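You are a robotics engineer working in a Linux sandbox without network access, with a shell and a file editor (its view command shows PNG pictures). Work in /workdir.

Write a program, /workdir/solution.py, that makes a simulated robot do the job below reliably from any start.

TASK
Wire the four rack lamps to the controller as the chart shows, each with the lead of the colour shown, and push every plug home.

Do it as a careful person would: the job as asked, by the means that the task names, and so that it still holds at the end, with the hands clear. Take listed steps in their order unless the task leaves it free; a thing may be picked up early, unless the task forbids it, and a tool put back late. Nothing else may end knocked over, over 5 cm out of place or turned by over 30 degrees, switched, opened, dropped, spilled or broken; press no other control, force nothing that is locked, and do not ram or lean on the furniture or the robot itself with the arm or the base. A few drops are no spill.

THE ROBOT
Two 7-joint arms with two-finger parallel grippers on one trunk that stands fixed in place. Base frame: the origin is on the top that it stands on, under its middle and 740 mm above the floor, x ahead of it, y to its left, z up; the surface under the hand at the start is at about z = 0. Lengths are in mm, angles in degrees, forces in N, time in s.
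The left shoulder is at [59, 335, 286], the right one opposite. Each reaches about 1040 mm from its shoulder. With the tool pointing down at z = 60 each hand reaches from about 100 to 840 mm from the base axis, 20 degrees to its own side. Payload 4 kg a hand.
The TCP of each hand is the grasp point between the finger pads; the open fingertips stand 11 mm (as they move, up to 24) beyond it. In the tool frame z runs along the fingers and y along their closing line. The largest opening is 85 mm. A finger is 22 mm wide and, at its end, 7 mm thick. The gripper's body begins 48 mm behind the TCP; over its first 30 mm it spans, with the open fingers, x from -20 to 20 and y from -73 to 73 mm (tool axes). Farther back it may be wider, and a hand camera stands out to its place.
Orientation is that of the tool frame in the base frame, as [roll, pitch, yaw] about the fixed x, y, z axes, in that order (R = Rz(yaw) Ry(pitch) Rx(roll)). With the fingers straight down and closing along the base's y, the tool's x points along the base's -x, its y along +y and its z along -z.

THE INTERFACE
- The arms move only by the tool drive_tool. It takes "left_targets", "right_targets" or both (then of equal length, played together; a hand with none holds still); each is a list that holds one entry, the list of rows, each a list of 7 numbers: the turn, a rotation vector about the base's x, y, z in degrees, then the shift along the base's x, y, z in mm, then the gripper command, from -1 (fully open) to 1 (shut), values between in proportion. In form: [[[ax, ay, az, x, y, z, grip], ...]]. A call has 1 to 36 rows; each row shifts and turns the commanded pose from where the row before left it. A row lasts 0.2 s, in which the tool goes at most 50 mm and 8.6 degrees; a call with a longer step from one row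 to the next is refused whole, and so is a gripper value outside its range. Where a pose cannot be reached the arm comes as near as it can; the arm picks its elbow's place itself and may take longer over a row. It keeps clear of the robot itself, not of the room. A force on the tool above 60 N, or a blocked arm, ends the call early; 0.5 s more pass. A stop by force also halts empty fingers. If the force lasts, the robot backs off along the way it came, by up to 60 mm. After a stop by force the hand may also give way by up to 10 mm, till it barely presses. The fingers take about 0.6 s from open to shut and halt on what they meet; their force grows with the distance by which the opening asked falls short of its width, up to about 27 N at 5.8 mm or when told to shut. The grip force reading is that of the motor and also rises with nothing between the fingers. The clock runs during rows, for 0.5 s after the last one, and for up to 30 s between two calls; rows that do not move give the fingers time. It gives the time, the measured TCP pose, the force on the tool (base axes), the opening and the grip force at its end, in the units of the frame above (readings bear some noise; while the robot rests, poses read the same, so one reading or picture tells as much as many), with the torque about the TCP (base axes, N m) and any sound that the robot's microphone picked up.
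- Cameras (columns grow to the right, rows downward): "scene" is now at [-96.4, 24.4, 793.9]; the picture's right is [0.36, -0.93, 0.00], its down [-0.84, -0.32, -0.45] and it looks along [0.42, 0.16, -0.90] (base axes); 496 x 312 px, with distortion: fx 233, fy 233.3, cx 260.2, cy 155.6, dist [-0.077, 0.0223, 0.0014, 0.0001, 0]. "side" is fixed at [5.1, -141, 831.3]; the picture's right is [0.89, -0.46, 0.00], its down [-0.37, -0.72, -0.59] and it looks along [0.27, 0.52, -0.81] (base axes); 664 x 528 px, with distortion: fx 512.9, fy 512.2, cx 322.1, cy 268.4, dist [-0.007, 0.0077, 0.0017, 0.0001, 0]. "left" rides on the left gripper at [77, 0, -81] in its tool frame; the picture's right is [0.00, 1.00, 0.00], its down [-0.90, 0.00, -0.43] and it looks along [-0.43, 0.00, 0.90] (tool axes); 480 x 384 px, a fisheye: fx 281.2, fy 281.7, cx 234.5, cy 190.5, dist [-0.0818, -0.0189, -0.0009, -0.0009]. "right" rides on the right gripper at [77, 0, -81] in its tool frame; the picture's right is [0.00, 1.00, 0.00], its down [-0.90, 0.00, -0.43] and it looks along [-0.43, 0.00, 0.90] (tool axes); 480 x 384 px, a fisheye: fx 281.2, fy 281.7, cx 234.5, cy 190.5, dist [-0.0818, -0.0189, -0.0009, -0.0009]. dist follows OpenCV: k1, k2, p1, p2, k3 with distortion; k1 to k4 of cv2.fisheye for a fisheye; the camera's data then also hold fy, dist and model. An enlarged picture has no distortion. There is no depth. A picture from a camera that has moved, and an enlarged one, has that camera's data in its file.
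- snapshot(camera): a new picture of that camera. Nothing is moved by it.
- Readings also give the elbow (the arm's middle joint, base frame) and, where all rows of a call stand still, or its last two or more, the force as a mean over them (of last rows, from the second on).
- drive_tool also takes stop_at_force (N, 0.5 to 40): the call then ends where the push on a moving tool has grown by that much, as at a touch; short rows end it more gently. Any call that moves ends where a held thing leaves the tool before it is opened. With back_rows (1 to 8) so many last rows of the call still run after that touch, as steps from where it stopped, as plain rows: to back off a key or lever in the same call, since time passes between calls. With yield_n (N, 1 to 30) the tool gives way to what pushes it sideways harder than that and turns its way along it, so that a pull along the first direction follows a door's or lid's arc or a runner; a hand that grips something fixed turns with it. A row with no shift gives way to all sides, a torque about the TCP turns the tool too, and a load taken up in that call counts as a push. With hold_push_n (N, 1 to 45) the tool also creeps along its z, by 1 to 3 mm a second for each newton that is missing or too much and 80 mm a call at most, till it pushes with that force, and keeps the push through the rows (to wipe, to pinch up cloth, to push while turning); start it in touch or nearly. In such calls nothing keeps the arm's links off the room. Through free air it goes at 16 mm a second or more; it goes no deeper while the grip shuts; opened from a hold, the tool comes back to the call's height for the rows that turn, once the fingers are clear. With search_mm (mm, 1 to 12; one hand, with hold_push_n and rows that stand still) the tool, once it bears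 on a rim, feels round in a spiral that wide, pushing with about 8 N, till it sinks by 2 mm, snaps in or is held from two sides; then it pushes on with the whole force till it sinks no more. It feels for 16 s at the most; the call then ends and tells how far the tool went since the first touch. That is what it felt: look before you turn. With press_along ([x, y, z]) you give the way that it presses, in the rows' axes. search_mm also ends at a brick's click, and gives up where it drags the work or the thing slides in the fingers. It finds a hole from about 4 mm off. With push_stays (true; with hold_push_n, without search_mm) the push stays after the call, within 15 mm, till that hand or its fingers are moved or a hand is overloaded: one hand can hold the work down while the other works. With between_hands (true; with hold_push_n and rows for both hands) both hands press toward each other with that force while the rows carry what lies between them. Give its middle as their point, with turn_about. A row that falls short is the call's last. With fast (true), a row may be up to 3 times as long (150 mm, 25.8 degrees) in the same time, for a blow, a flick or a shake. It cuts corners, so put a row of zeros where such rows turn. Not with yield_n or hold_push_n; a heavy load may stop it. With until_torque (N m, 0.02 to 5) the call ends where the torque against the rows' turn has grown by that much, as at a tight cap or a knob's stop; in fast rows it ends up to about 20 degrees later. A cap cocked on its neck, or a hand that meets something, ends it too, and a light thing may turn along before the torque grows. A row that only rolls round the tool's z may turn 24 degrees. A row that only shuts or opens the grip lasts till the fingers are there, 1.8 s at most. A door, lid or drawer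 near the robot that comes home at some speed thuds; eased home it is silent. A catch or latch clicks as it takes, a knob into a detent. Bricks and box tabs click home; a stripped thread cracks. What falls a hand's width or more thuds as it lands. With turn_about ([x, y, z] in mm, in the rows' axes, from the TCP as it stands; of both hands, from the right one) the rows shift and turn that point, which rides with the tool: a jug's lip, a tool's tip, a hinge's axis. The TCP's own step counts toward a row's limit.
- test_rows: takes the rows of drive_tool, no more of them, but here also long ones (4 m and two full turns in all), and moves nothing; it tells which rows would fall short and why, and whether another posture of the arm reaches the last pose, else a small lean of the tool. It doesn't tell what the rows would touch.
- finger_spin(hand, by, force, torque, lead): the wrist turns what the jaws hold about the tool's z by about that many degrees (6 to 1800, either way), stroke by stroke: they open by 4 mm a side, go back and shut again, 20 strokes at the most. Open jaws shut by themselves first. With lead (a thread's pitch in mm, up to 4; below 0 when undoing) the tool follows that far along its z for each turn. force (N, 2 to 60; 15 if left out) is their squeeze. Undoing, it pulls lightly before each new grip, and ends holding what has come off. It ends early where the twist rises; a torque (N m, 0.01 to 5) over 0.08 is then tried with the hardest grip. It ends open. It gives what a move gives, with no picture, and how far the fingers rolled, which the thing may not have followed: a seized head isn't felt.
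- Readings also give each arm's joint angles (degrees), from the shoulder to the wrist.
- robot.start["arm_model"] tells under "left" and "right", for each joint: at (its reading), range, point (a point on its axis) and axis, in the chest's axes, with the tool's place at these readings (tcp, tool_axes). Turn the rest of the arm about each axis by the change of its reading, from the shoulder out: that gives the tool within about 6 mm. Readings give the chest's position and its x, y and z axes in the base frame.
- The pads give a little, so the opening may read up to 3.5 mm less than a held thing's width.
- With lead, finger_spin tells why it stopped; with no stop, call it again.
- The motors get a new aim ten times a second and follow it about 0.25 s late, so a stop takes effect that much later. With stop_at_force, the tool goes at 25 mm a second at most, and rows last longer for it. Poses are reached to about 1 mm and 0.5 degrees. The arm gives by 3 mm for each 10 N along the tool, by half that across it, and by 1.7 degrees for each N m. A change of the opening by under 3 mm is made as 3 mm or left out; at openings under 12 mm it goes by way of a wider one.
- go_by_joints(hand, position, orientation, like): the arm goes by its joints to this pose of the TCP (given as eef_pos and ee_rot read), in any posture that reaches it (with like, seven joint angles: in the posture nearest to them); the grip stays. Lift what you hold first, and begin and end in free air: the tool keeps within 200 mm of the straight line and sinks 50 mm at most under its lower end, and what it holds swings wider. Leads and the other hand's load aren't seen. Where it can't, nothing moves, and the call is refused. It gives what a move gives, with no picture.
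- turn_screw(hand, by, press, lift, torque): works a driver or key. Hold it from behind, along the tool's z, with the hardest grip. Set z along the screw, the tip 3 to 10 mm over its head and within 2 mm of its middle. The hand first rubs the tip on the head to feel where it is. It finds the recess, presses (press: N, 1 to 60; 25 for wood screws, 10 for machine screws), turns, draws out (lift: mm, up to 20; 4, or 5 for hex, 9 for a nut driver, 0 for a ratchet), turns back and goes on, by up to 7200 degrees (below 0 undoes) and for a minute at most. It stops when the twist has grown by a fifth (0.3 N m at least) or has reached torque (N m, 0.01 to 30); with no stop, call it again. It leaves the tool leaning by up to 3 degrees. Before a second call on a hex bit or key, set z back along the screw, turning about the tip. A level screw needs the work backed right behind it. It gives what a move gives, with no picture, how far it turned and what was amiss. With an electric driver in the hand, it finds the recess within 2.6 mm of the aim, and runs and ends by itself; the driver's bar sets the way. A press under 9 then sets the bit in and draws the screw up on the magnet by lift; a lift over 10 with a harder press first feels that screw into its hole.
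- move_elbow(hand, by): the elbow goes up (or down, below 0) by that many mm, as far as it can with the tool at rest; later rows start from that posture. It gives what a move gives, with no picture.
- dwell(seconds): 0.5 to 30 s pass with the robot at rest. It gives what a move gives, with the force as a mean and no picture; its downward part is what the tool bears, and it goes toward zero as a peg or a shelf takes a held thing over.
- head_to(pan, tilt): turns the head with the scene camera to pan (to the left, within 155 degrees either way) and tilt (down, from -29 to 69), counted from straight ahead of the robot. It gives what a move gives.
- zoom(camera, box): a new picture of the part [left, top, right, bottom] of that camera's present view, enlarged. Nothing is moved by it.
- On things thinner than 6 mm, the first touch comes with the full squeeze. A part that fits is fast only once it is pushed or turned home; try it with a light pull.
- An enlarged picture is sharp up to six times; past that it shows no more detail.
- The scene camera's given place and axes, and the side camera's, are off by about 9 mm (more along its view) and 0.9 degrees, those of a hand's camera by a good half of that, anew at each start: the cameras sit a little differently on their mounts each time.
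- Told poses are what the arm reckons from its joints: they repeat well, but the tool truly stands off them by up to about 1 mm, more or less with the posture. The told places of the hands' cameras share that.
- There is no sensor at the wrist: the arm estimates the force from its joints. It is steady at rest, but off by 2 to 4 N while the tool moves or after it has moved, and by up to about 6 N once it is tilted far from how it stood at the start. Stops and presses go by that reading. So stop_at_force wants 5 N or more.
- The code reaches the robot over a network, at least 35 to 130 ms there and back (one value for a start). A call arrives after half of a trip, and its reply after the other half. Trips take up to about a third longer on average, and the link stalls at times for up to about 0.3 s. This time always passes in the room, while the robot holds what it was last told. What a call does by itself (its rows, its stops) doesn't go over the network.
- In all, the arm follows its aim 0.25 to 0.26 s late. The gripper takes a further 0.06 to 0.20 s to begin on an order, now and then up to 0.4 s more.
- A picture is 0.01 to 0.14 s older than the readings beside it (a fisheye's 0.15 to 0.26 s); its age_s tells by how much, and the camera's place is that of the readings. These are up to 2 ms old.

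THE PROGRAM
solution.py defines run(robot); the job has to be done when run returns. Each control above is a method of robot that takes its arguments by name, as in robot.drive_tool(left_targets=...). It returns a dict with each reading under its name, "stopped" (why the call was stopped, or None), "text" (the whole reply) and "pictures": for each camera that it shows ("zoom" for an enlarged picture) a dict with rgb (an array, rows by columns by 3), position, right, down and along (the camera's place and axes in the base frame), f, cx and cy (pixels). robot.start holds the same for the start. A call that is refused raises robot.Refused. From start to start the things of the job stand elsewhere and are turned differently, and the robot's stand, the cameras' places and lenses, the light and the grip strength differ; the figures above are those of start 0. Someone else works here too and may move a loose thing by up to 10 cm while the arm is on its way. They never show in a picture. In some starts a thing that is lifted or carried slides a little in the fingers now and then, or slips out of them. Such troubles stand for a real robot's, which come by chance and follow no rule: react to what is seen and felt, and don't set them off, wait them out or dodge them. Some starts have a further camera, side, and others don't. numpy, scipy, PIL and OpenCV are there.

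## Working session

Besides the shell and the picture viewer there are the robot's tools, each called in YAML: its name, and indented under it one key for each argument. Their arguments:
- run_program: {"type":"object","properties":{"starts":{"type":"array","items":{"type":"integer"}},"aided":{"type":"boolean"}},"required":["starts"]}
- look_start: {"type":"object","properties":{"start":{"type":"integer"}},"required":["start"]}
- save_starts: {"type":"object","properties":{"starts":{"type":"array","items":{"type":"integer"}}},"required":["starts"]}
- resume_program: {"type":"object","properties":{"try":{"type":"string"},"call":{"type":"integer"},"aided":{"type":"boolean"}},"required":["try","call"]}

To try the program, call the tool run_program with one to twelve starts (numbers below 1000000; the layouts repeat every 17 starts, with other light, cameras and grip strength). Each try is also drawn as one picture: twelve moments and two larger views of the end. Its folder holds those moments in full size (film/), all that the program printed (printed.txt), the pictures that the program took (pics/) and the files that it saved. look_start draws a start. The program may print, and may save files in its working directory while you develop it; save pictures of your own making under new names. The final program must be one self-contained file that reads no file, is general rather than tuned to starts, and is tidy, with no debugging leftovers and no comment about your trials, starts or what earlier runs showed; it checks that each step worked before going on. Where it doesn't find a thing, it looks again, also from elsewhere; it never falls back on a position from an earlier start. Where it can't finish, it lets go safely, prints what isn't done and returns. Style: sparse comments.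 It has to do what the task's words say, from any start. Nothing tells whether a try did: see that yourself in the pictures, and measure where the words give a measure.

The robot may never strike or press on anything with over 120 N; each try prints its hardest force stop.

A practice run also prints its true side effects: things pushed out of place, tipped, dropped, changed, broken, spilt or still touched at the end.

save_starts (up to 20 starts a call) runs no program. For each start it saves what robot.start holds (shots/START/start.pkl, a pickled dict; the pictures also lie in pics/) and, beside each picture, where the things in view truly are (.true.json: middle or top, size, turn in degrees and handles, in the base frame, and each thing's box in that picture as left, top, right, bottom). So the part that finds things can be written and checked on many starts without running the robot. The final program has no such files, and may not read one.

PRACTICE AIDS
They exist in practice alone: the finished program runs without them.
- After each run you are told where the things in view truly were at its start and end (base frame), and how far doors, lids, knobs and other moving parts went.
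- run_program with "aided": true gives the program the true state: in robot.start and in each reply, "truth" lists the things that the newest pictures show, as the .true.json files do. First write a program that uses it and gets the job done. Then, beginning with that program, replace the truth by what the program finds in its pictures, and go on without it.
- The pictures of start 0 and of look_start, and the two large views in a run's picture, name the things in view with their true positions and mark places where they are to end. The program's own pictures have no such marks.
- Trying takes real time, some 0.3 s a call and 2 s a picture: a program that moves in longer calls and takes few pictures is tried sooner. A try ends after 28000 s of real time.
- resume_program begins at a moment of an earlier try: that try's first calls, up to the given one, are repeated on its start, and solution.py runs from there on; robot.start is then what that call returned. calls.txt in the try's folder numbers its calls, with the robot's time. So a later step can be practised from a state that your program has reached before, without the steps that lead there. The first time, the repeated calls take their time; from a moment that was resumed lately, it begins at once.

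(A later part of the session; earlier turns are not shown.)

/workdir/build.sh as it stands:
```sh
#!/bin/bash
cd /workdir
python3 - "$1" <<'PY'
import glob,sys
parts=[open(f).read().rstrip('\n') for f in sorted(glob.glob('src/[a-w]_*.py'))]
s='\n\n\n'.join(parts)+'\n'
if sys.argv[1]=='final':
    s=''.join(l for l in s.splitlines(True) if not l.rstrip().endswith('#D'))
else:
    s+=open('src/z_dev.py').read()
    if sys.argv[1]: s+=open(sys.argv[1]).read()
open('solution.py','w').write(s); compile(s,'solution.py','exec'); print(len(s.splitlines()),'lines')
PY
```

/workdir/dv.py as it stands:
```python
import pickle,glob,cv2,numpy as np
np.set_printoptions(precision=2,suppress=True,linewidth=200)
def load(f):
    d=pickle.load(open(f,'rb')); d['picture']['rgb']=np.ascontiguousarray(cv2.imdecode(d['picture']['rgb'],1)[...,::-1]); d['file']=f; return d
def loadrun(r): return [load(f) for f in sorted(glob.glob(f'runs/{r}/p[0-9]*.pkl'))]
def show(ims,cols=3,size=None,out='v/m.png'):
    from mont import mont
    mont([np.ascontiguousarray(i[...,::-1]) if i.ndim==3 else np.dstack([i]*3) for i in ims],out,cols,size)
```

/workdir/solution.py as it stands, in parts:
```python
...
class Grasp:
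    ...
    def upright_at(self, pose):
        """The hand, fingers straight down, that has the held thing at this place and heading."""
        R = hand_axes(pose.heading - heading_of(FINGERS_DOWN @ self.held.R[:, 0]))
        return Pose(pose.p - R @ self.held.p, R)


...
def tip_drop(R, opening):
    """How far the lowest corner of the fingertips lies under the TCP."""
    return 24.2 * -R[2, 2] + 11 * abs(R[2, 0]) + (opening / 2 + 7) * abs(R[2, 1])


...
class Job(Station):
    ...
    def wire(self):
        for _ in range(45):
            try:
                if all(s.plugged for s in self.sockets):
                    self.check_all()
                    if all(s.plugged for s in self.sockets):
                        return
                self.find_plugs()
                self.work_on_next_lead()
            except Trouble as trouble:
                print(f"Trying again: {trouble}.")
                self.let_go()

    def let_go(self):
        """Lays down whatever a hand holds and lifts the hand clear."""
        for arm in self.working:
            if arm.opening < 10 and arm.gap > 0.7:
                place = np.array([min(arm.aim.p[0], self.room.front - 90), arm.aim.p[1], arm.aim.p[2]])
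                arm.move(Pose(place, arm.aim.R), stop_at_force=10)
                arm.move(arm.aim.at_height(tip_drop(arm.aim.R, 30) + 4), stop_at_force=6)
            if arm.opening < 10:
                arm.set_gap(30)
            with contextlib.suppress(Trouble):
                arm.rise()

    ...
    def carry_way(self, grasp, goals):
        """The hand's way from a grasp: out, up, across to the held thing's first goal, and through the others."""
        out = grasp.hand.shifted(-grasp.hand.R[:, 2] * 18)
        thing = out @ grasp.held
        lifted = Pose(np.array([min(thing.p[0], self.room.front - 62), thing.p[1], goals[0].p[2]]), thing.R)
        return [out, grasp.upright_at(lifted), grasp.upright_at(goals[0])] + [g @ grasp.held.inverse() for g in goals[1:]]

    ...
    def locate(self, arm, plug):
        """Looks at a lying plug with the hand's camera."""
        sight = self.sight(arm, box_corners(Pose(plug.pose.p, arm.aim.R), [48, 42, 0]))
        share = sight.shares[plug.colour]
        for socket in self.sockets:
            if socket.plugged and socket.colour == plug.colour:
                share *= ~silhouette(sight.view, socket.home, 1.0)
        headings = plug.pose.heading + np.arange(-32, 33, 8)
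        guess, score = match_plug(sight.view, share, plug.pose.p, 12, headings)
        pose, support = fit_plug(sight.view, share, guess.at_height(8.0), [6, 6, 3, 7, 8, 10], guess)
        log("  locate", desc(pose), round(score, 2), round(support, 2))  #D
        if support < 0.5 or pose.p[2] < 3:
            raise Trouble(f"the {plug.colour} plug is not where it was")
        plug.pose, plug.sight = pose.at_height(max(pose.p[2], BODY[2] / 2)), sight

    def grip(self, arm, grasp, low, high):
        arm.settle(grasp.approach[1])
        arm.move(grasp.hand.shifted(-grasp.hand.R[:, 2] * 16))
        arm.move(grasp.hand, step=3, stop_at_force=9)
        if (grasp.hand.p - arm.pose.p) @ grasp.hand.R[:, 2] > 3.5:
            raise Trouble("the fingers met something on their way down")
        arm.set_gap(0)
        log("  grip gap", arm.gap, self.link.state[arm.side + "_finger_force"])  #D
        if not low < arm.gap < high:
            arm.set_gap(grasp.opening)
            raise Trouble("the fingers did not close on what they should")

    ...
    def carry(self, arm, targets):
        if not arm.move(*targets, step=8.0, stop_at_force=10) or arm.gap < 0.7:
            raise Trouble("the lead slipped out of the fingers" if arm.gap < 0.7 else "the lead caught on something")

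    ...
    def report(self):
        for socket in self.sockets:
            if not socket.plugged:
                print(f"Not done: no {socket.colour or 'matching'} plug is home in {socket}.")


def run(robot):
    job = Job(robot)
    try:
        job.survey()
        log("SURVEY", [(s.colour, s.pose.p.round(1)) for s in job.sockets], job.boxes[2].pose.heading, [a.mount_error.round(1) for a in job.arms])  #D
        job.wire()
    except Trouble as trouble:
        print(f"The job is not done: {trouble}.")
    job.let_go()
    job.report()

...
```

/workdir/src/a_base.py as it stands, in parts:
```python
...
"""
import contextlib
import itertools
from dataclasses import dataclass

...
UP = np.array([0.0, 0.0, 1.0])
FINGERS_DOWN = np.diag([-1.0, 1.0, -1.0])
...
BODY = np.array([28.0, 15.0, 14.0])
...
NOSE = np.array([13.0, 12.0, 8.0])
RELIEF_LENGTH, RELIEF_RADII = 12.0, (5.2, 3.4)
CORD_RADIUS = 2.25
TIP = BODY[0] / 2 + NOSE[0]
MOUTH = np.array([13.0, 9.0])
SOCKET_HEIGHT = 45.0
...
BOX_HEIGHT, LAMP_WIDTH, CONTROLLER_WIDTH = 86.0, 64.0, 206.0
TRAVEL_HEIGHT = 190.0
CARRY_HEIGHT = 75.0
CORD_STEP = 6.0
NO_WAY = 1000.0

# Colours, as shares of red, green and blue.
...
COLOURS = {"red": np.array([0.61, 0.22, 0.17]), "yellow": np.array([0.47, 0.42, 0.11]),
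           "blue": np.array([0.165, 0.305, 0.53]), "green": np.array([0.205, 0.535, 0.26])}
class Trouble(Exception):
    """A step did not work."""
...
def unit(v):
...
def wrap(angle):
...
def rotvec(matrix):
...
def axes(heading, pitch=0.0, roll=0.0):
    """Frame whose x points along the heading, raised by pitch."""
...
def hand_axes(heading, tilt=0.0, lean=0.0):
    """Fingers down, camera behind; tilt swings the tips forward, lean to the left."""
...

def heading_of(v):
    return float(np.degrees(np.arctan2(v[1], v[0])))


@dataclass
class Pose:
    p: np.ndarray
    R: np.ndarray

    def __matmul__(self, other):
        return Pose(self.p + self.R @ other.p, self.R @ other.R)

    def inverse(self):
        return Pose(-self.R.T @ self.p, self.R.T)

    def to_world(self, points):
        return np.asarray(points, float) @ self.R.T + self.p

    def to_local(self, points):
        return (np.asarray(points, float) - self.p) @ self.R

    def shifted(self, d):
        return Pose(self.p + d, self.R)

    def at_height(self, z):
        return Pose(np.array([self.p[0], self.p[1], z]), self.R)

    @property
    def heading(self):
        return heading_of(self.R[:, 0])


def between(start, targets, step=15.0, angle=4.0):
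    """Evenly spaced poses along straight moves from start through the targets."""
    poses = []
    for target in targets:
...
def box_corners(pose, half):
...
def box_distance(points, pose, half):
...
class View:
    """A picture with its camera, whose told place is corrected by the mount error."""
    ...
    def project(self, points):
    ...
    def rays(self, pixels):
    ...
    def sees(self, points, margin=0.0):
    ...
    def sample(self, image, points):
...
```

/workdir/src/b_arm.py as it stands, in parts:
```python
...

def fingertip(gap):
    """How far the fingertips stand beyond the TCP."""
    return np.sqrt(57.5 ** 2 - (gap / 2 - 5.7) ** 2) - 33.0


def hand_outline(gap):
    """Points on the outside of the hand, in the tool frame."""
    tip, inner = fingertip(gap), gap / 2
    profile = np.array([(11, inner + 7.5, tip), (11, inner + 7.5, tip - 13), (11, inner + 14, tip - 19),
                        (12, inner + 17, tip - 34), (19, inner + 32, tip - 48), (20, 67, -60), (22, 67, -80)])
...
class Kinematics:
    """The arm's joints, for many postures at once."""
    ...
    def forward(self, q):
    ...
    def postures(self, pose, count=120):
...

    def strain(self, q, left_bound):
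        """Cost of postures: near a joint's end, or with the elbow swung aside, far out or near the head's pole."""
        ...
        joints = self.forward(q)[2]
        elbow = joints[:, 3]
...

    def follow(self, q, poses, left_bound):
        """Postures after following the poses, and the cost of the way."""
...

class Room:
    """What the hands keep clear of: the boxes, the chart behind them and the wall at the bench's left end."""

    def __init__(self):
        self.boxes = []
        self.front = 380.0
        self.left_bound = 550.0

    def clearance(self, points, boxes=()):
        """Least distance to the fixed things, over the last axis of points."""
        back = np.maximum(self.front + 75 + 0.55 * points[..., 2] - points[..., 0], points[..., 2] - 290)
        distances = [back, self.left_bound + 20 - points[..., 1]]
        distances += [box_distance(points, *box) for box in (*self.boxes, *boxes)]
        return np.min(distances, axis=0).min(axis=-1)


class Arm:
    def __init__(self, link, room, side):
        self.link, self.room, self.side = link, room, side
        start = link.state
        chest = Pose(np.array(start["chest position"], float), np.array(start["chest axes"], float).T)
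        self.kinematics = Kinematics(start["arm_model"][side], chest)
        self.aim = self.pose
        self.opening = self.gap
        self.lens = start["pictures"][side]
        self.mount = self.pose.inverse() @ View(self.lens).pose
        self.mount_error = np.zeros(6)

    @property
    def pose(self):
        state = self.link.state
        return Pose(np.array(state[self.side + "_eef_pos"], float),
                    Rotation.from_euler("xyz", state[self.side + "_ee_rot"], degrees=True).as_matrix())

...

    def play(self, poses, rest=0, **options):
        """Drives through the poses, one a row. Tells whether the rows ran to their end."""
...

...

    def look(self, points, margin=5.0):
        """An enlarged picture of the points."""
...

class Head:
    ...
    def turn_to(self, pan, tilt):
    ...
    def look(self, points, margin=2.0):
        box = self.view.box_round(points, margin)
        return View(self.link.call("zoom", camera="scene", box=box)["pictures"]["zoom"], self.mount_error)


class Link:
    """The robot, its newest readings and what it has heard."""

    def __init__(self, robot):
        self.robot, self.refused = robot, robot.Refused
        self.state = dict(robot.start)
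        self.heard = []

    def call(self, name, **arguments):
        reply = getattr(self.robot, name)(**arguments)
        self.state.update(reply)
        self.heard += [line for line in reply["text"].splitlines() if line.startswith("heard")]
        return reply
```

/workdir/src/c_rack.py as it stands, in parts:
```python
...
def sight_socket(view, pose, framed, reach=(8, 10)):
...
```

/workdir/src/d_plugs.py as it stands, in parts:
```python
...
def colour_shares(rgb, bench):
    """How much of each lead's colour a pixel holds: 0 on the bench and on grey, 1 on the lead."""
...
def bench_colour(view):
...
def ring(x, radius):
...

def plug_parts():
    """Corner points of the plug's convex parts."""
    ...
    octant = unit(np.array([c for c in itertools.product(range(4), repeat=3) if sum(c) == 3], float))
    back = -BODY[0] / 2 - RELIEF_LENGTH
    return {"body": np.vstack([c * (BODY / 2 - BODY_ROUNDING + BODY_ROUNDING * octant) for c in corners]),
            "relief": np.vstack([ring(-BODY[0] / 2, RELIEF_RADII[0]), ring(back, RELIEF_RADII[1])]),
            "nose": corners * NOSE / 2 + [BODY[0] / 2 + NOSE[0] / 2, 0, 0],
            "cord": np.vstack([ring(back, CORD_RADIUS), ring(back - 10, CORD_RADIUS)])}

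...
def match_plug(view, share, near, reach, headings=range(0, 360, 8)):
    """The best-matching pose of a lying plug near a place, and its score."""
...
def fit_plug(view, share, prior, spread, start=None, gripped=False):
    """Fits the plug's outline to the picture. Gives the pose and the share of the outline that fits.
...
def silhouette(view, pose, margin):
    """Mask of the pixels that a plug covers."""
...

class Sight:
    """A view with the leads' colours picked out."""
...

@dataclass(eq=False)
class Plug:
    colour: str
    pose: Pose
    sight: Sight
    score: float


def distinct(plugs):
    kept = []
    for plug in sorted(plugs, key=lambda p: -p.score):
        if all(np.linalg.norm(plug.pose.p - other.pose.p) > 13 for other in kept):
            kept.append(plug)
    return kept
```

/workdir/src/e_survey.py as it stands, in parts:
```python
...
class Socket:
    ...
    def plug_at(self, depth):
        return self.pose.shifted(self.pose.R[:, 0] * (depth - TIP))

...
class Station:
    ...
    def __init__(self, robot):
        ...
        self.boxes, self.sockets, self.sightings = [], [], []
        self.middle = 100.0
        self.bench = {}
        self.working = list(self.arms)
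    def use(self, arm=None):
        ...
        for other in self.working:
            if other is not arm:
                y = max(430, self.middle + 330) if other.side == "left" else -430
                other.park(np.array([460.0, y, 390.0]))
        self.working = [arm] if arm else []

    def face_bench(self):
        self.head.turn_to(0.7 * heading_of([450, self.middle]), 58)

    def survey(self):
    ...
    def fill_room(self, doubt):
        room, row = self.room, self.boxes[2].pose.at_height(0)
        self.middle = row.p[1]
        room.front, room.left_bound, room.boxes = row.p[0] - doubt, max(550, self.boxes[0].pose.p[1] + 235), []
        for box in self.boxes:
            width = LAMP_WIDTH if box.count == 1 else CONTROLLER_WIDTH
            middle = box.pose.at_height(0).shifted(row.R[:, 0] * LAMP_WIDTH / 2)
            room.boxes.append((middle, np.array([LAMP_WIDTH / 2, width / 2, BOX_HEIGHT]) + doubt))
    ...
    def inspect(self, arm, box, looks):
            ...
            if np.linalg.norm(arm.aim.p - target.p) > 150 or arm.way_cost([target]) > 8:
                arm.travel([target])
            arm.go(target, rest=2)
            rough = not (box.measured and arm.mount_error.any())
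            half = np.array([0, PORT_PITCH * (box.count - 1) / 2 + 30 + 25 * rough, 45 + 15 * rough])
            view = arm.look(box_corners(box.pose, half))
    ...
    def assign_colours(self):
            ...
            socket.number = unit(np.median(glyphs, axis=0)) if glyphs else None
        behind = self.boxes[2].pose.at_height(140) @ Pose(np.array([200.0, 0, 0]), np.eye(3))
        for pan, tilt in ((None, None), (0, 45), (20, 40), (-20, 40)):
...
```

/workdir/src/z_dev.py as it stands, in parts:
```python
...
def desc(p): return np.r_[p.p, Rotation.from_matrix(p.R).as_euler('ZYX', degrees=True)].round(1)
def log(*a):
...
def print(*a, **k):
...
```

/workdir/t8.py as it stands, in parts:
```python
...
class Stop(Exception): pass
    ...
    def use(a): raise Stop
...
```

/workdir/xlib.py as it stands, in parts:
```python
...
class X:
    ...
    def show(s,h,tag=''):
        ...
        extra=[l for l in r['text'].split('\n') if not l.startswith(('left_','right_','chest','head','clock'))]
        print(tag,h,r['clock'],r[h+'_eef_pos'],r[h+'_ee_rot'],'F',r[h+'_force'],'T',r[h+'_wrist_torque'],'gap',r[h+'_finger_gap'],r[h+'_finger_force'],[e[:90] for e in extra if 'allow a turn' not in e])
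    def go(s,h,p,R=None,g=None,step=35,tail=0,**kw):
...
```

```bash
cd /workdir && cat > t15.py <<'EOF'
from lib import *
import pickle,re
out,start=pickle.load(open('runs/011_start8/probe.pkl','rb'))
chest=Pose(np.array(start["chest position"], float), np.array(start["chest axes"], float).T)
K={s:Kinematics(start['arm_model'][s],chest) for s in ('left','right')}
def chain(side,q):
    p,R,j,_=K[side].forward(np.atleast_2d(q)); return j[0,1],j[0,3],j[0,5],p[0],R[0]
def seg(a,b,n=12): return a+np.linspace(0,1,n)[:,None]*(b-a)
if __name__=='__main__':
  print(out[0]['text'][:400])
  for o in out:
    m=re.search(r'row (\d+)[^:]*: ([^;]*);',o['text'])
    if not m: print(o['side'],o['y'],o['heading'],o['tilt'],o['z'],'ok?',o['text'][:60]); continue
    k=int(m[1]); x=330-12*(k-1)
    tg=[Pose(np.array([xx,o['y'],o['z']],float),hand_axes(o['heading'],o['tilt'])) for xx in (330,x)]
    q,c=K[o['side']].follow(o['q'][None],between(Pose(*o['aim']),tg,25,6),550)
    S,E,W,T,R=chain(o['side'],q); S2,E2,W2,T2,_=chain('left' if o['side']=='right' else 'right',o['other'])
    me=np.vstack([seg(E,W),seg(W,T)[:9]]); d=np.linalg.norm(me[:,None]-np.vstack([seg(S2,E2),seg(E2,W2),seg(W2,T2)]),axis=2)
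    i,j=np.unravel_index(d.argmin(),d.shape)
    if o['side']=='left': print(o['side'][0],o['y'],o['heading'],o['tilt'],o['z'],'x',x,m[2][8:42],'W',W.round(),'d',d.min().round(),i,j,'c',c.round())
EOF
python t15.py | cut -c1-150
```

```text
left hand would fall short: row 13, 14, 15, 16, 17, 18, 19, 20, 21, 22, 23, 24, 25, 26, 27, 28 (row 13: joint 4 at its end (1 is at the shoulder); sho
l 150 0 0 25 x 186 at its end (1 is at the shoulder) W [186. 150. 334.] d 502.0 14 0 c [1015.]
l 150 0 12 25 x 258 at its end (1 is at the shoulder) W [194. 150. 328.] d 467.0 0 8 c [1020.]
left 150 0 0 190 ok? every row is in reach
l 150 90 0 25 x 186 at its end (1 is at the shoulder) W [186. 150. 334.] d 502.0 14 0 c [1016.]
left 150 90 12 25 ok? every row is in reach
left 150 90 0 190 ok? every row is in reach
l 150 180 0 25 x 186 at its end (1 is at the shoulder) W [186. 150. 334.] d 502.0 14 0 c [1016.]
l 150 180 12 25 x 138 at its end (1 is at the shoulder) W [202. 150. 328.] d 503.0 15 0 c [1011.]
left 150 180 0 190 ok? every row is in reach
l 150 -90 0 25 x 210 at its end (1 is at the shoulder) W [210. 150. 334.] d 508.0 14 0 c [1010.]
l 150 -90 12 25 x 258 at its end (1 is at the shoulder) W [258. 214. 328.] d 565.0 18 0 c [1011.]
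left 150 -90 0 190 ok? every row is in reach
l 50 0 0 25 x 66 would meet the robot's body W [ 66.  50. 334.] d 385.0 14 0 c [1.]
l 50 0 12 25 x 90 would meet the robot's body W [ 26.  50. 328.] d 386.0 14 0 c [7.]
l 50 0 0 190 x 18 would meet the robot's body W [ 18.  50. 499.] d 387.0 20 0 c [2.]
l 50 90 0 25 x 78 would meet the robot's body W [ 78.  50. 334.] d 385.0 14 0 c [1012.]
l 50 90 12 25 x 90 would meet the robot's body W [ 90. -14. 328.] d 325.0 11 0 c [1020.]
left 50 90 0 190 ok? every row is in reach
l 50 180 0 25 x 54 would meet the robot's body W [ 54.  50. 334.] d 385.0 14 0 c [1016.]
l 50 180 12 25 x 54 would meet the robot's body W [118.  50. 328.] d 388.0 14 0 c [1007.]
l 50 180 0 190 x 6 would meet the robot's body W [  6.  50. 499.] d 388.0 20 0 c [0.]
l 50 -90 0 25 x 78 would meet the robot's body W [ 78.  50. 334.] d 385.0 14 0 c [1023.]
l 50 -90 12 25 x 138  5 at its end (1 is at the shoulde W [138. 114. 328.] d 438.0 17 0 c [1022.]
left 50 -90 0 190 ok? every row is in reach
l -50 0 0 25 x 66 would meet the robot's body W [ 66. -50. 334.] d 285.0 14 0 c [1015.]
l -50 0 12 25 x 102 would meet the robot's body W [ 38. -50. 328.] d 285.0 14 0 c [1028.]
l -50 0 0 190 x 18 would meet the robot's body W [ 18. -50. 499.] d 288.0 20 0 c [0.]
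l -50 90 0 25 x 78 would meet the robot's body W [ 78. -50. 334.] d 286.0 14 0 c [1022.]
l -50 90 12 25 x 78 would meet the robot's body W [  78. -114.  328.] d 225.0 11 0 c [1034.]
left -50 90 0 190 ok? every row is in reach
l -50 180 0 25 x 54 would meet the robot's body W [ 54. -50. 334.] d 285.0 14 0 c [1032.]
l -50 180 12 25 x 54 would meet the robot's body W [118. -50. 328.] d 289.0 14 0 c [1025.]
l -50 180 0 190 x 6 would meet the robot's body W [  6. -50. 499.] d 289.0 20 0 c [3.]
l -50 -90 0 25 x 78 would meet the robot's body W [ 78. -50. 334.] d 286.0 14 0 c [1024.]
l -50 -90 12 25 x 90 would meet the robot's body W [ 90.  14. 328.] d 334.0 16 0 c [1010.]
left -50 -90 0 190 ok? every row is in reach
left -150 0 0 25 ok? every row is in reach
left -150 0 12 25 ok? every row is in reach
left -150 0 0 190 ok? every row is in reach
left -150 90 0 25 ok? every row is in reach
left -150 90 12 25 ok? every row is in reach
left -150 90 0 190 ok? every row is in reach
left -150 180 0 25 ok? every row is in reach
left -150 180 12 25 ok? every row is in reach
left -150 180 0 190 ok? every row is in reach
left -150 -90 0 25 ok? every row is in reach
left -150 -90 12 25 ok? every row is in reach
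left -150 -90 0 190 ok? every row is in reach
l -250 0 0 25 x 162 would meet the robot's body W [ 162. -250.  334.] d 131.0 11 2 c [0.]
l -250 0 12 25 x 198 would meet the robot's body W [ 134. -250.  328.] d 112.0 11 1 c [1.]
l -250 0 0 190 x 162 would meet the other arm W [ 162. -250.  499.] d 125.0 13 5 c [0.]
l -250 90 0 25 x 150 would meet the robot's body W [ 150. -250.  334.] d 123.0 11 1 c [1012.]
l -250 90 12 25 x 162 would meet the other arm W [ 162. -314.  328.] d 98.0 11 2 c [1009.]
l -250 90 0 190 x 150 would meet the other arm W [ 150. -250.  499.] d 119.0 13 5 c [1011.]
l -250 180 0 25 x 138 would meet the other arm W [ 138. -250.  334.] d 116.0 11 1 c [1035.]
l -250 180 12 25 x 114 would meet the robot's body W [ 178. -250.  328.] d 139.0 14 0 c [1016.]
l -250 180 0 190 x 126 would meet the other arm W [ 126. -250.  499.] d 107.0 17 2 c [1031.]
l -250 -90 0 25 x 138 would meet the other arm W [ 138. -250.  334.] d 116.0 11 1 c [1023.]
l -250 -90 12 25 x 102 would meet the robot's body W [ 102. -186.  328.] d 145.0 15 0 c [1030.]
l -250 -90 0 190 x 126 would meet the other arm W [ 126. -250.  499.] d 107.0 17 2 c [1023.]
l -350 0 0 25 x 330 at its end (1 is at the shoulder) W [ 330. -350.  334.] d 161.0 11 35 c [1187.]
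l -350 0 12 25 x 330 at its end (1 is at the shoulder) W [ 266. -350.  328.] d 174.0 8 2 c [1164.]
l -350 0 0 190 x 330 at its end (1 is at the shoulder) W [ 324. -324.  492.] d 171.0 16 35 c [2278.]
l -350 90 0 25 x 330 at its end (1 is at the shoulder) W [ 330. -350.  334.] d 161.0 11 35 c [1598.]
l -350 90 12 25 x 330 at its end (1 is at the shoulder) W [ 311. -350.  327.] d 180.0 11 35 c [2739.]
l -350 90 0 190 x 330 at its end (1 is at the shoulder) W [ 322. -312.  490.] d 180.0 16 35 c [2703.]
l -350 180 0 25 x 162 would meet the robot's body W [ 162. -350.  334.] d 90.0 10 2 c [2023.]
l -350 180 12 25 x 330 at its end (1 is at the shoulder) W [ 377. -320.  327.] d 150.0 11 35 c [2099.]
l -350 180 0 190 x 330 at its end (1 is at the shoulder) W [ 315. -321.  490.] d 181.0 16 35 c [2067.]
l -350 -90 0 25 x 186 would meet the robot's body W [ 186. -350.  334.] d 110.0 10 2 c [2022.]
l -350 -90 12 25 x 186 would meet the robot's body W [ 186. -286.  328.] d 130.0 11 2 c [1010.]
l -350 -90 0 190 x 330 at its end (1 is at the shoulder) W [ 320. -326.  491.] d 173.0 16 35 c [2109.]
right -150 0 0 190 ok? every row is in reach
right -150 90 0 190 ok? every row is in reach
right -150 180 0 190 ok? every row is in reach
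right -150 -90 12 25 ok? every row is in reach
right -150 -90 0 190 ok? every row is in reach
right -50 90 0 190 ok? every row is in reach
right -50 -90 0 190 ok? every row is in reach
right 50 90 0 190 ok? every row is in reach
right 50 -90 0 190 ok? every row is in reach
right 150 0 0 25 ok? every row is in reach
right 150 0 12 25 ok? every row is in reach
right 150 0 0 190 ok? every row is in reach
right 150 90 0 25 ok? every row is in reach
right 150 90 12 25 ok? every row is in reach
right 150 90 0 190 ok? every row is in reach
right 150 180 0 25 ok? every row is in reach
right 150 180 12 25 ok? every row is in reach
right 150 180 0 190 ok? every row is in reach
right 150 -90 0 25 ok? every row is in reach
right 150 -90 12 25 ok? every row is in reach
right 150 -90 0 190 ok? every row is in reach
```

```bash
cd /workdir && cp -r src old/src_008 && python - <<'EOF'
s=open('src/b_arm.py').read()

# outline
s=s.replace('''def fingertip(gap):
    """How far the fingertips stand beyond the TCP."""
    return np.sqrt(57.5 ** 2 - (gap / 2 - 5.7) ** 2) - 33.0


def hand_outline(gap):
    """Points on the outside of the hand, in the tool frame."""
    tip, inner = fingertip(gap), gap / 2
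''','''@functools.cache
def hand_outline(gap):
    """Points on the outside of the hand, in the tool frame."""
    tip, inner = np.sqrt(57.5 ** 2 - (gap / 2 - 5.7) ** 2) - 33.0, gap / 2
''')
a=s.index('    def strain(self, q, left_bound):'); b=s.index('class Room:')
s=s[:a].rstrip()+'\n\n\n'+s[b:]

a=s.index('class Room:'); b=s.index('    @property\n    def pose(self):')
s=s[:a]+'''class Room:
    """What the hands keep clear of: the boxes, the chart behind them and the wall at the bench's left end."""

    def __init__(self):
        self.boxes = []
        self.front = 380.0
        self.middle = 100.0
        self.left_bound = 550.0

    def parking(self, side):
        return np.array([460.0, max(430, self.middle + 330) if side == "left" else -430, 390.0])

    def clearance(self, points, boxes=()):
        """Least distance to the fixed things, over the last axis of points."""
        back = np.maximum(self.front + 75 + 0.55 * points[..., 2] - points[..., 0], points[..., 2] - 290)
        distances = [back, self.left_bound + 20 - points[..., 1]]
        distances += [box_distance(points, *box) for box in (*self.boxes, *boxes)]
        return np.min(distances, axis=0).min(axis=-1)


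class Arm:
    def __init__(self, link, room, side):
        self.link, self.room, self.side = link, room, side
        start = link.state
        chest = Pose(np.array(start["chest position"], float), np.array(start["chest axes"], float).T)
        self.kinematics = Kinematics(start["arm_model"][side], chest)
        self.aim = self.pose
        self.opening = self.gap
        self.lens = start["pictures"][side]
        self.mount = self.pose.inverse() @ View(self.lens).pose
        self.mount_error = np.zeros(6)

'''+s[b:]

a=s.index('    def play(self'); b=s.index('    def look(self, points, margin=5.0)')
s=s[:a]+'''    # ---- moving

    def play(self, poses, rest=0, **options):
        """Drives through the poses, one a row. Tells whether the rows ran to their end."""
        grip = float(np.clip(1 - self.opening / 42.5, -1, 1))
        poses = between(self.aim, poses, 48.0, 8.4)
        poses += [poses[-1] if poses else self.aim] * rest
        for first in range(0, len(poses), 36):
            part = [self.aim, *poses[first:first + 36]]
            rows = [[*map(float, rotvec(b.R @ a.R.T)), *map(float, b.p - a.p), grip] for a, b in itertools.pairwise(part)]
            reply = self.link.call("drive_tool", **{self.side + "_targets": [rows]}, **options)
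            if reply["stopped"] or "out of reach" in reply["text"]:
                self.aim = self.pose
                return False
            self.aim = part[-1]
        return True

    def move(self, *targets, step=35.0, rest=0, **options):
        return self.play(between(self.aim, targets, step, 7.0), rest, **options)

    def go(self, *targets, **options):
        if not self.move(*targets, **options):
            raise Trouble(f"the {self.side} hand did not get where it was going")

    def settle(self, target):
        """Comes to rest right at the target, in free air."""
        self.go(target, rest=2)
        self.aim = self.pose
        if np.linalg.norm(self.aim.p - target.p) > 0.5:
            self.go(target, rest=2)

    def set_gap(self, gap):
        self.opening = gap
        self.play([], rest=2)

    def rise(self):
        """Draws the fingers out along their length and goes up to where the hand can travel."""
        if self.aim.p[2] < TRAVEL_HEIGHT - 1:
            out = self.aim.shifted(-self.aim.R[:, 2] * np.clip(110 - self.aim.p[2], 0, 50))
            if not self.move(out, out.at_height(TRAVEL_HEIGHT)):
                self.retreat()

    def retreat(self):
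        """Gets out of a tight posture, towards the space ahead of the chest."""
        place = np.array([330.0, 0.3 * self.kinematics.shoulder[1], TRAVEL_HEIGHT + 40])
        self.move(Pose(place, self.aim.R), stop_at_force=15)

    def travel(self, targets):
        """Goes over the first target and down to it, in a posture that suits the later ones."""
        self.rise()
        targets = [targets[0].at_height(max(targets[0].p[2], TRAVEL_HEIGHT)), *targets]
        if not self.take_posture(targets):
            self.retreat()
            if not self.take_posture(targets):
                raise Trouble(f"the {self.side} hand finds no way")
        self.go(*targets[:2], rest=2)

    def take_posture(self, targets):
        """Swings to the first target if that eases the way on. Tells whether the way can now be followed."""
        direct = self.way_cost(targets)
        q, cost = self.best_postures(targets)
        cost = cost + np.abs(q - self.joints).max(axis=1, initial=0) / 120
        for k in np.argsort(cost)[:25]:
            if cost[k] > min(direct - 2, NO_WAY / 2):
                break
            if self.swing_is_clear(q[k]) and self.swing(targets[0], q[k]):
                break
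        return self.way_cost(targets) < NO_WAY / 2

    def swing(self, pose, q):
        angles = Rotation.from_matrix(pose.R).as_euler("xyz", degrees=True)
        try:
            reply = self.link.call("go_by_joints", hand=self.side, position=pose.p.tolist(),
                                   orientation=angles.tolist(), like=q.tolist())
        except Trouble:
            return False
        arrived = not reply["stopped"] and np.linalg.norm(self.pose.p - pose.p) < 4
        self.aim = pose if arrived else self.pose
        if not arrived:
            raise Trouble(f"the {self.side} arm was stopped on its way")
        return True

    def park(self):
        self.rise()
        poses = [Pose(self.room.parking(self.side), hand_axes(heading)) for heading in range(-150, 181, 30)]
        costs = [self.way_cost([pose]) for pose in poses]
        self.travel([poses[np.argmin(costs) if min(costs) < NO_WAY / 2 else 5]])

    # ---- what the arm can do

    def room_for_wrist(self, wrists):
        """How far wrists are from meeting the other arm, which is parked."""
        upper_arm = self.kinematics.shoulder[:2] * [1, -1.04] + [40, 0]
        hand = self.room.parking("right" if self.side == "left" else "left")[:2]
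        return np.minimum(np.linalg.norm(wrists[:, :2] - upper_arm, axis=1) - 175,
                          np.linalg.norm(wrists[:, :2] - hand, axis=1) - 150)

    def reaches(self, wrists):
        """A quick test of places for the wrist."""
        distance = np.linalg.norm(wrists - self.kinematics.shoulder, axis=1)
        return (distance > 248) & (distance < 728) & (self.room_for_wrist(wrists) > 12)

    def spans(self, targets):
        return self.reaches(np.array([t.to_world(self.kinematics.wrist) for t in targets])).all()

    def strain(self, q):
        """Cost of postures: near a joint's end, with the elbow swung aside, or short of room."""
        low, high = self.kinematics.limits.T
        margin = np.minimum(q - low, high - q)
        margin[:, 3] = np.minimum(2.5 * (high[3] - q[:, 3]), q[:, 3] - 12)
        joints = self.kinematics.forward(q)[2]
        shoulder, elbow, wrist = self.kinematics.shoulder, joints[:, 3], joints[:, 5]
        pole = np.hypot(np.maximum(elbow[:, 0], 0), elbow[:, 1])
        room = np.stack([elbow[:, 2] - 400, self.room.left_bound - 70 - elbow[:, 1], elbow[:, 1] + 600,
                         elbow[:, 0] + 40, pole - 130, self.room_for_wrist(wrist)], axis=1) / 3
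        margin = np.hstack([margin, room])
        aside = (unit(np.cross(wrist - shoulder, UP)) * (elbow - shoulder)).sum(axis=1)
        return (np.maximum(22 - margin, 0) ** 2).sum(axis=1) / 60 + (aside / 170) ** 2 + NO_WAY * (margin < 4).any(axis=1)

    def follow(self, q, start, targets):
        """The cost of following the targets from each of the postures."""
        worst, travel, step = np.zeros(len(q)), np.zeros(len(q)), self.kinematics.step
        for pose in between(start, targets, 25.0, 6.0):
            before = q
            q, miss = step(step(step(q, pose)[0], pose)[0], pose)
            swing = np.abs(q - before).max(axis=1)
            worst = np.maximum(worst, self.strain(q) + NO_WAY * (miss > 1) + np.maximum(swing - 9, 0))
            travel += swing
            if worst.min() > NO_WAY / 2:
                break
        return worst + travel / 200

    def way_cost(self, targets):
        return float(self.follow(self.joints[None], self.aim, targets)[0])

    def best_postures(self, targets):
        """Postures at the first target with the cost of going on through the others."""
        q = self.kinematics.postures(targets[0]) if self.spans(targets) else np.zeros((0, 7))
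        return q, self.follow(q, targets[0], targets) if len(q) else np.zeros(0)

    def least_cost(self, targets):
        return float(self.best_postures(targets)[1].min(initial=NO_WAY))

    def swing_is_clear(self, q):
        way = self.joints + np.linspace(0, 1, 24)[:, None] * (q - self.joints)
        p, R, joints, _ = self.kinematics.forward(way)
        points = np.einsum("nij,kj->nki", R, hand_outline(self.opening)) + p[:, None]
        low = min(points[0, :, 2].min(), points[-1, :, 2].min(), 150.0) - 25
        clear = self.room.clearance(points)
        elbow = joints[:, 3]
        return (points[..., 2].min() > low and clear.min() > min(clear[0], clear[-1], 40.0) - 10
                and elbow[:, 1].max() < max(self.room.left_bound - 70, elbow[0, 1] + 5) and elbow[:, 2].min() > 400)

    def is_at(self, pose, distance, angle):
        return np.linalg.norm(self.aim.p - pose.p) < distance and np.linalg.norm(rotvec(pose.R @ self.aim.R.T)) < angle

'''+s[b:]

s=s.replace('''        return View(self.link.call("zoom", camera="scene", box=box)["pictures"]["zoom"], self.mount_error)

''','''        return View(self.link.call("zoom", camera="scene", box=box)["pictures"]["zoom"], self.mount_error)

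    def top_view(self, low, high):
        """The bench between two corners, a millimetre to a pixel, put together from enlarged pictures."""
        x, y = np.meshgrid(np.arange(high[0], low[0], -1.0), np.arange(high[1], low[1], -1.0), indexing="ij")
        points, rgb = np.dstack([x, y, np.zeros(x.shape)]), np.zeros((*x.shape, 3), np.uint8)
        halves = [(slice(0, n // 2), slice(n // 2, n)) for n in x.shape]
        for part in itertools.product(*halves):
            view = self.look(points[part][::10, ::10].reshape(-1, 3), 4.0)
            rgb[part] = view.sample(view.rgb, points[part])
        eye = self.view.pose.p
        return View({"rgb": rgb, "position": eye, "right": (0, -1, 0), "down": (-1, 0, 0), "along": (0, 0, -1),
                     "f": eye[2], "cx": high[1] - eye[1], "cy": high[0] - eye[0]})

''')
s=s.replace('''        self.robot, self.refused = robot, robot.Refused
''','''        self.robot = robot
''')
s=s.replace('''        reply = getattr(self.robot, name)(**arguments)
''','''        try:
            reply = getattr(self.robot, name)(**arguments)
        except self.robot.Refused as refusal:
            raise Trouble(f"{name} was refused ({refusal})") from refusal
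''')
open('src/b_arm.py','w').write(s)

s=open('src/a_base.py').read()
s=s.replace("import contextlib\nimport itertools\nfrom dataclasses","import collections\nimport contextlib\nimport functools\nimport itertools\nfrom dataclasses")
s=s.replace('''def heading_of(v):
    return float(np.degrees(np.arctan2(v[1], v[0])))
''','''def heading_of(v):
    v = np.asarray(v)
    return np.degrees(np.arctan2(v[..., 1], v[..., 0]))


def direction(heading):
    angle = np.radians(heading)
    return np.stack([np.cos(angle), np.sin(angle), np.zeros_like(angle)], axis=-1)
''')
s=s.replace('''    def at_height(self, z):
        return Pose(np.array([self.p[0], self.p[1], z]), self.R)
''','''    def ahead(self, distance):
        return self.shifted(self.R[:, 0] * distance)

    def at_height(self, z):
        return Pose(np.array([self.p[0], self.p[1], z]), self.R)
''')
s=s.replace('''        return heading_of(self.R[:, 0])
''','''        return heading_of(self.R[:, 0])

    @property
    def pitch(self):
        return np.degrees(np.arcsin(self.R[2, 0]))
''')
s=s.replace("TIP = BODY[0] / 2 + NOSE[0]\n","TIP, TAIL = BODY[0] / 2 + NOSE[0], BODY[0] / 2 + RELIEF_LENGTH\n")
s=s.replace("CORD_STEP = 6.0\n","CORD_STEP = 6.0\nSTIFF_LENGTH = 65.0  # pinched within this of its middle, a plug follows the fingers\n")
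open('src/a_base.py','w').write(s)

s=open('src/e_survey.py').read()
s=s.replace('''        self.middle = 100.0
''','')
s=s.replace('''            if other is not arm:
                y = max(430, self.middle + 330) if other.side == "left" else -430
                other.park(np.array([460.0, y, 390.0]))
        self.working = [arm] if arm else []
''','''            if other is not arm:
                other.park()
        self.working = [arm] if arm else []
''')
s=s.replace("heading_of([450, self.middle])","heading_of([450, self.room.middle])")
s=s.replace('''        self.middle = row.p[1]
        room.front, room.left_bound, room.boxes = row.p[0] - doubt, max(550, self.boxes[0].pose.p[1] + 235), []
''','''        room.front, room.middle, room.left_bound = row.p[0] - doubt, row.p[1], max(550, self.boxes[0].pose.p[1] + 235)
        room.boxes = [(Pose(np.zeros(3), np.eye(3)), np.array([36.0, 36.0, 900.0]))]
''')
s=s.replace('''                arm.travel([target])
            arm.go(target, rest=2)
''','''                arm.travel([target])
            else:
                arm.go(target, rest=2)
''')
s=s.replace("return self.pose.shifted(self.pose.R[:, 0] * (depth - TIP))","return self.pose.ahead(depth - TIP)")
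s=s.replace("middle = box.pose.at_height(0).shifted(row.R[:, 0] * LAMP_WIDTH / 2)","middle = box.pose.at_height(0).ahead(LAMP_WIDTH / 2)")
s=s.replace("behind = self.boxes[2].pose.at_height(140) @ Pose(np.array([200.0, 0, 0]), np.eye(3))","behind = self.boxes[2].pose.at_height(140).ahead(200)")
open('src/e_survey.py','w').write(s)

s=open('src/d_plugs.py').read()
s=s.replace('''    back = -BODY[0] / 2 - RELIEF_LENGTH
''','').replace("ring(back, RELIEF_RADII[1])","ring(-TAIL, RELIEF_RADII[1])").replace("ring(back, CORD_RADIUS), ring(back - 10, CORD_RADIUS)","ring(-TAIL, CORD_RADIUS), ring(-TAIL - 10, CORD_RADIUS)")
s=s.replace("def plug_parts():","@functools.cache\ndef plug_parts():")
a=s.index('class Sight:')
s=s[:a]+'''@dataclass(eq=False)
class Plug:
    """A loose plug; with no score, it is only where the cord goes out of sight."""
    colour: str
    pose: Pose
    score: float

    def boxes(self):
        return [(self.pose, BODY / 2), (self.pose.ahead(TIP - NOSE[0] / 2), NOSE / 2),
                (self.pose.ahead(RELIEF_LENGTH / 2 - TAIL), np.array([RELIEF_LENGTH / 2, 4.0, 4.0]))]


def distinct(plugs):
    kept = []
    for plug in sorted(plugs, key=lambda p: -p.score):
        if all(np.linalg.norm(plug.pose.p - other.pose.p) > 13 for other in kept):
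            kept.append(plug)
    return kept


class Sight:
    """A view with the leads' colours picked out."""

    def __init__(self, view, bench):
        self.view, self.shares = view, colour_shares(view.rgb, bench)
        self.leads = np.max(list(self.shares.values()), axis=0)

    def hide(self, colour, pose):
        self.shares[colour] = self.shares[colour] * ~silhouette(self.view, pose, 2.0)

    def read(self, image, points):
        points = np.asarray(points)
        return self.view.sample(image, points.reshape(-1, points.shape[-2], 3)).reshape(points.shape[:-1])

    def plugs(self, colour):
        """Likely plugs in a top view, the best first."""
        thick, found = cv2.blur(self.shares[colour], (12, 12)), []
        for _ in range(10):
            row, column = np.unravel_index(thick.argmax(), thick.shape)
            if thick[row, column] < 0.3:
                break
            cv2.circle(thick, (int(column), int(row)), 15, 0, -1)
            pose, score = match_plug(self.view, self.shares[colour], self.view.at_height([column, row], BODY[2] / 2), 12)
            if score > 0.45:
                found.append(Plug(colour, pose, score))
        return distinct(found)

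    def locate(self, plug, reach, turns):
        """The exact pose of a plug in a close view, or None."""
        share = self.shares[plug.colour]
        headings = plug.pose.heading + np.arange(-turns, turns + 1, 8)
        guess, score = match_plug(self.view, share, plug.pose.at_height(BODY[2] / 2).p, reach, headings)
        pose, support = fit_plug(self.view, share, guess.at_height(8.0), [6, 6, 4, 7, 9, 10], guess)
        log("  locate", plug.colour, desc(pose), round(score, 2), round(support, 2))  #D
        if support < 0.45 or score < 0.45 or pose.p[2] < 3:
            return None
        if pose.p[2] < BODY[2] / 2 + 0.3:
            return Pose(self.view.at_height(self.view.project(pose.p), BODY[2] / 2), axes(pose.heading))
        return Pose(pose.p, axes(pose.heading, pose.pitch))

    def follow_cord(self, colour, start, length):
        """Frames along a cord from the start on, each with its x pointing back along it."""
        frames, lost = [start], 0
        turns = np.arange(-40, 41, 8.0)
        while len(frames) * CORD_STEP < length and lost < 6:
            here = frames[-1]
            ways = -direction(here.heading + turns)
            scores = self.read(self.shares[colour], here.p + ways[:, None] * np.arange(3, 17.0)[:, None]).mean(axis=1)
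            k = np.argmax(scores * (1 - (turns / 90) ** 2)) if scores.max() > 0.15 else len(turns) // 2
            lost = lost + 1 if scores.max() < 0.15 else 0
            height = max(CORD_RADIUS, here.p[2] - 0.6 - 0.15 * max(here.p[2] - 7, 0))
            frames.append(Pose(here.p + CORD_STEP * ways[k], axes(here.heading + turns[k])).at_height(height))
        return frames[:len(frames) - lost]

    def centre_on_cord(self, colour, frame, reach):
        """The frame moved aside and turned to lie on its cord, and how well the cord shows there."""
        aside, angle = (g.ravel() for g in np.meshgrid(np.arange(-reach, reach + 0.1, 0.5), np.arange(-24, 25, 4.0)))
        places = frame.p + aside[:, None] * frame.R[:, 1]
        along, across = (g.ravel()[:, None] for g in np.meshgrid(np.arange(-12, 13, 3.0), (-1.5, 0, 1.5)))
        ways = direction(frame.heading + angle)[:, None]
        scores = self.read(self.shares[colour], places[:, None] + along * ways + across * np.cross(UP, ways)).mean(axis=1)
        best = np.argmax(scores - 0.01 * np.abs(aside) - 0.001 * np.abs(angle))
        return Pose(places[best], axes(frame.heading + angle[best])), float(scores[best])

    def cord_ends(self, colour, seed):
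        """Where a cord goes out of sight, both ways from a random point of it, as poses that point outwards."""
        rows, columns = np.nonzero(cv2.blur(self.shares[colour], (3, 3)) > 0.6)
        if not len(rows):
            return []
        k = np.random.default_rng(seed).integers(len(rows))
        place = self.view.at_height([columns[k], rows[k]], CORD_RADIUS)
        start, _ = max((self.centre_on_cord(colour, Pose(place, axes(h)), 2.0) for h in range(0, 180, 45)), key=lambda c: c[1])
        ends = [self.follow_cord(colour, Pose(start.p, axes(start.heading + turned)), 600)[-1] for turned in (0, 180)]
        return [Pose(end.p, axes(end.heading + 180)) for end in ends]

    def pieces(self, colour, bridges):
        """Into how many pieces a lead is cut by what lies on it, not counting the given colours."""
        own = self.shares[colour] > 0.3
        joined = own | ndimage.binary_dilation(np.any([own & False] + [self.shares[c] > 0.3 for c in bridges], axis=0), iterations=2)
        labels, _ = ndimage.label(joined, np.ones((3, 3)))
        return int((np.bincount(labels[own]) > 40).sum())
'''
open('src/d_plugs.py','w').write(s)
EOF
cat > src/f_grasp.py <<'EOF'
# ---------------------------------------------------------------- grasps

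# Where a plug can be gripped: how far ahead of the body's middle, its width there, and the cost.
GRIP_PLACES = [(-5, BODY[1], 0.0), (-9, BODY[1], 0.3), (0, BODY[1], 0.5), (-13, BODY[1], 1.5),
               (8, BODY[1], 1.5), (-18, BODY[1], 2.5), (17, BODY[1], 2.5), (27, NOSE[1], 3.0)]
OPENINGS = (31, 24, 20, 16)
ATTITUDES = [(tilt, lean, hand_axes(0, tilt, lean))
             for tilt in (12, 6, 22, 32, -5, -20) for lean in (0, -7, 7, -14, 14, -21, 21)]
FINGERTIP = 24.2
DEEPEST = 27.5


@dataclass
class Grasp:
    hand: Pose
    held: Pose  # the pose in the hand of the plug, or of the cord where it is pinched
    width: float
    opening: float
    cost: float
    behind: float = 0.0
    pluggable: bool = False

    @property
    def approach(self):
        """Where the hand looks from, where it lines up, and where it grips."""
        near = self.hand.shifted(-self.hand.R[:, 2] * 32)
        return [near.shifted(33 * UP), near, self.hand]

    def upright_at(self, pose):
        """The hand, fingers straight down, that has the held thing at this place and heading."""
        R = hand_axes(pose.heading - heading_of(FINGERS_DOWN @ self.held.R[:, 0]))
        return Pose(pose.p - R @ self.held.p, R)


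def plug_in_hand(along, tilt, depth):
    R = hand_axes(0, tilt)
    return Pose(np.array([along, 0, 0]) - R[:, 2] * depth, R).inverse()


def patch(xs, ys, z=0.0):
    return np.array([(x, y, z) for x in xs for y in ys], float)


def tip_drop(R, opening):
    """How far the lowest corner of the fingertips lies under the TCP."""
    return FINGERTIP * -R[2, 2] + 11 * abs(R[2, 0]) + (opening / 2 + 7) * abs(R[2, 1])


def swept(frame, width, opening):
    """Points on the bench that the fingers come down on, or close over."""
    beside = np.arange(width / 2 + 2, opening / 2 + 7.6, 1.0)
    return frame.to_world(patch(np.arange(-12, 12.1, 1.5), np.r_[beside, -beside])) * [1, 1, 0] + 4 * UP


def fits(room, grasp, boxes):
    """Whether the open hand gets to the grasp clear of the room and of the boxes."""
    points = np.vstack([grasp.hand.shifted(-grasp.hand.R[:, 2] * back).to_world(hand_outline(grasp.opening))
                        for back in (0, 10, 22, 40)])
    return all(box_distance(points, *box).min() > 1 for box in boxes) and room.clearance(points) > 2.5


def crossings(plug, sight):
    """Where along the plug other leads' cords run over it."""
    others = np.max([share for colour, share in sight.shares.items() if colour != plug.colour], axis=0)
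    along = np.arange(-TAIL, TIP, 1.0)
    top = plug.pose.to_world(patch(along, np.arange(-3, 3.1, 1.5), 8)).reshape(len(along), -1, 3)
    return along[(sight.read(others, top) > 0.3).mean(axis=1) > 0.3]


def body_grasps(room, plug, sight, boxes, pluggable_only):
    """Ways to take a plug by its sides, the best first."""
    clutter = sight.leads * ~(silhouette(sight.view, plug.pose, 2.0) & (sight.shares[plug.colour] > 0.1))
    crossed, options = crossings(plug, sight), []
    for (along, width, awkward), opening in itertools.product(GRIP_PLACES, OPENINGS):
        pluggable = -15 < along <= 0 and not np.any(crossed > along)
        if np.any(np.abs(crossed - along) < 12) or opening < width + 4 or pluggable_only and not pluggable:
            continue
        middle = plug.pose.ahead(along)
        tips = middle.to_world(patch((-10, 0, 10), np.outer((-1, 1), opening / 2 + np.array([0, 7])).ravel(), -1))
        if room.clearance(tips, boxes) < 0.5:
            continue
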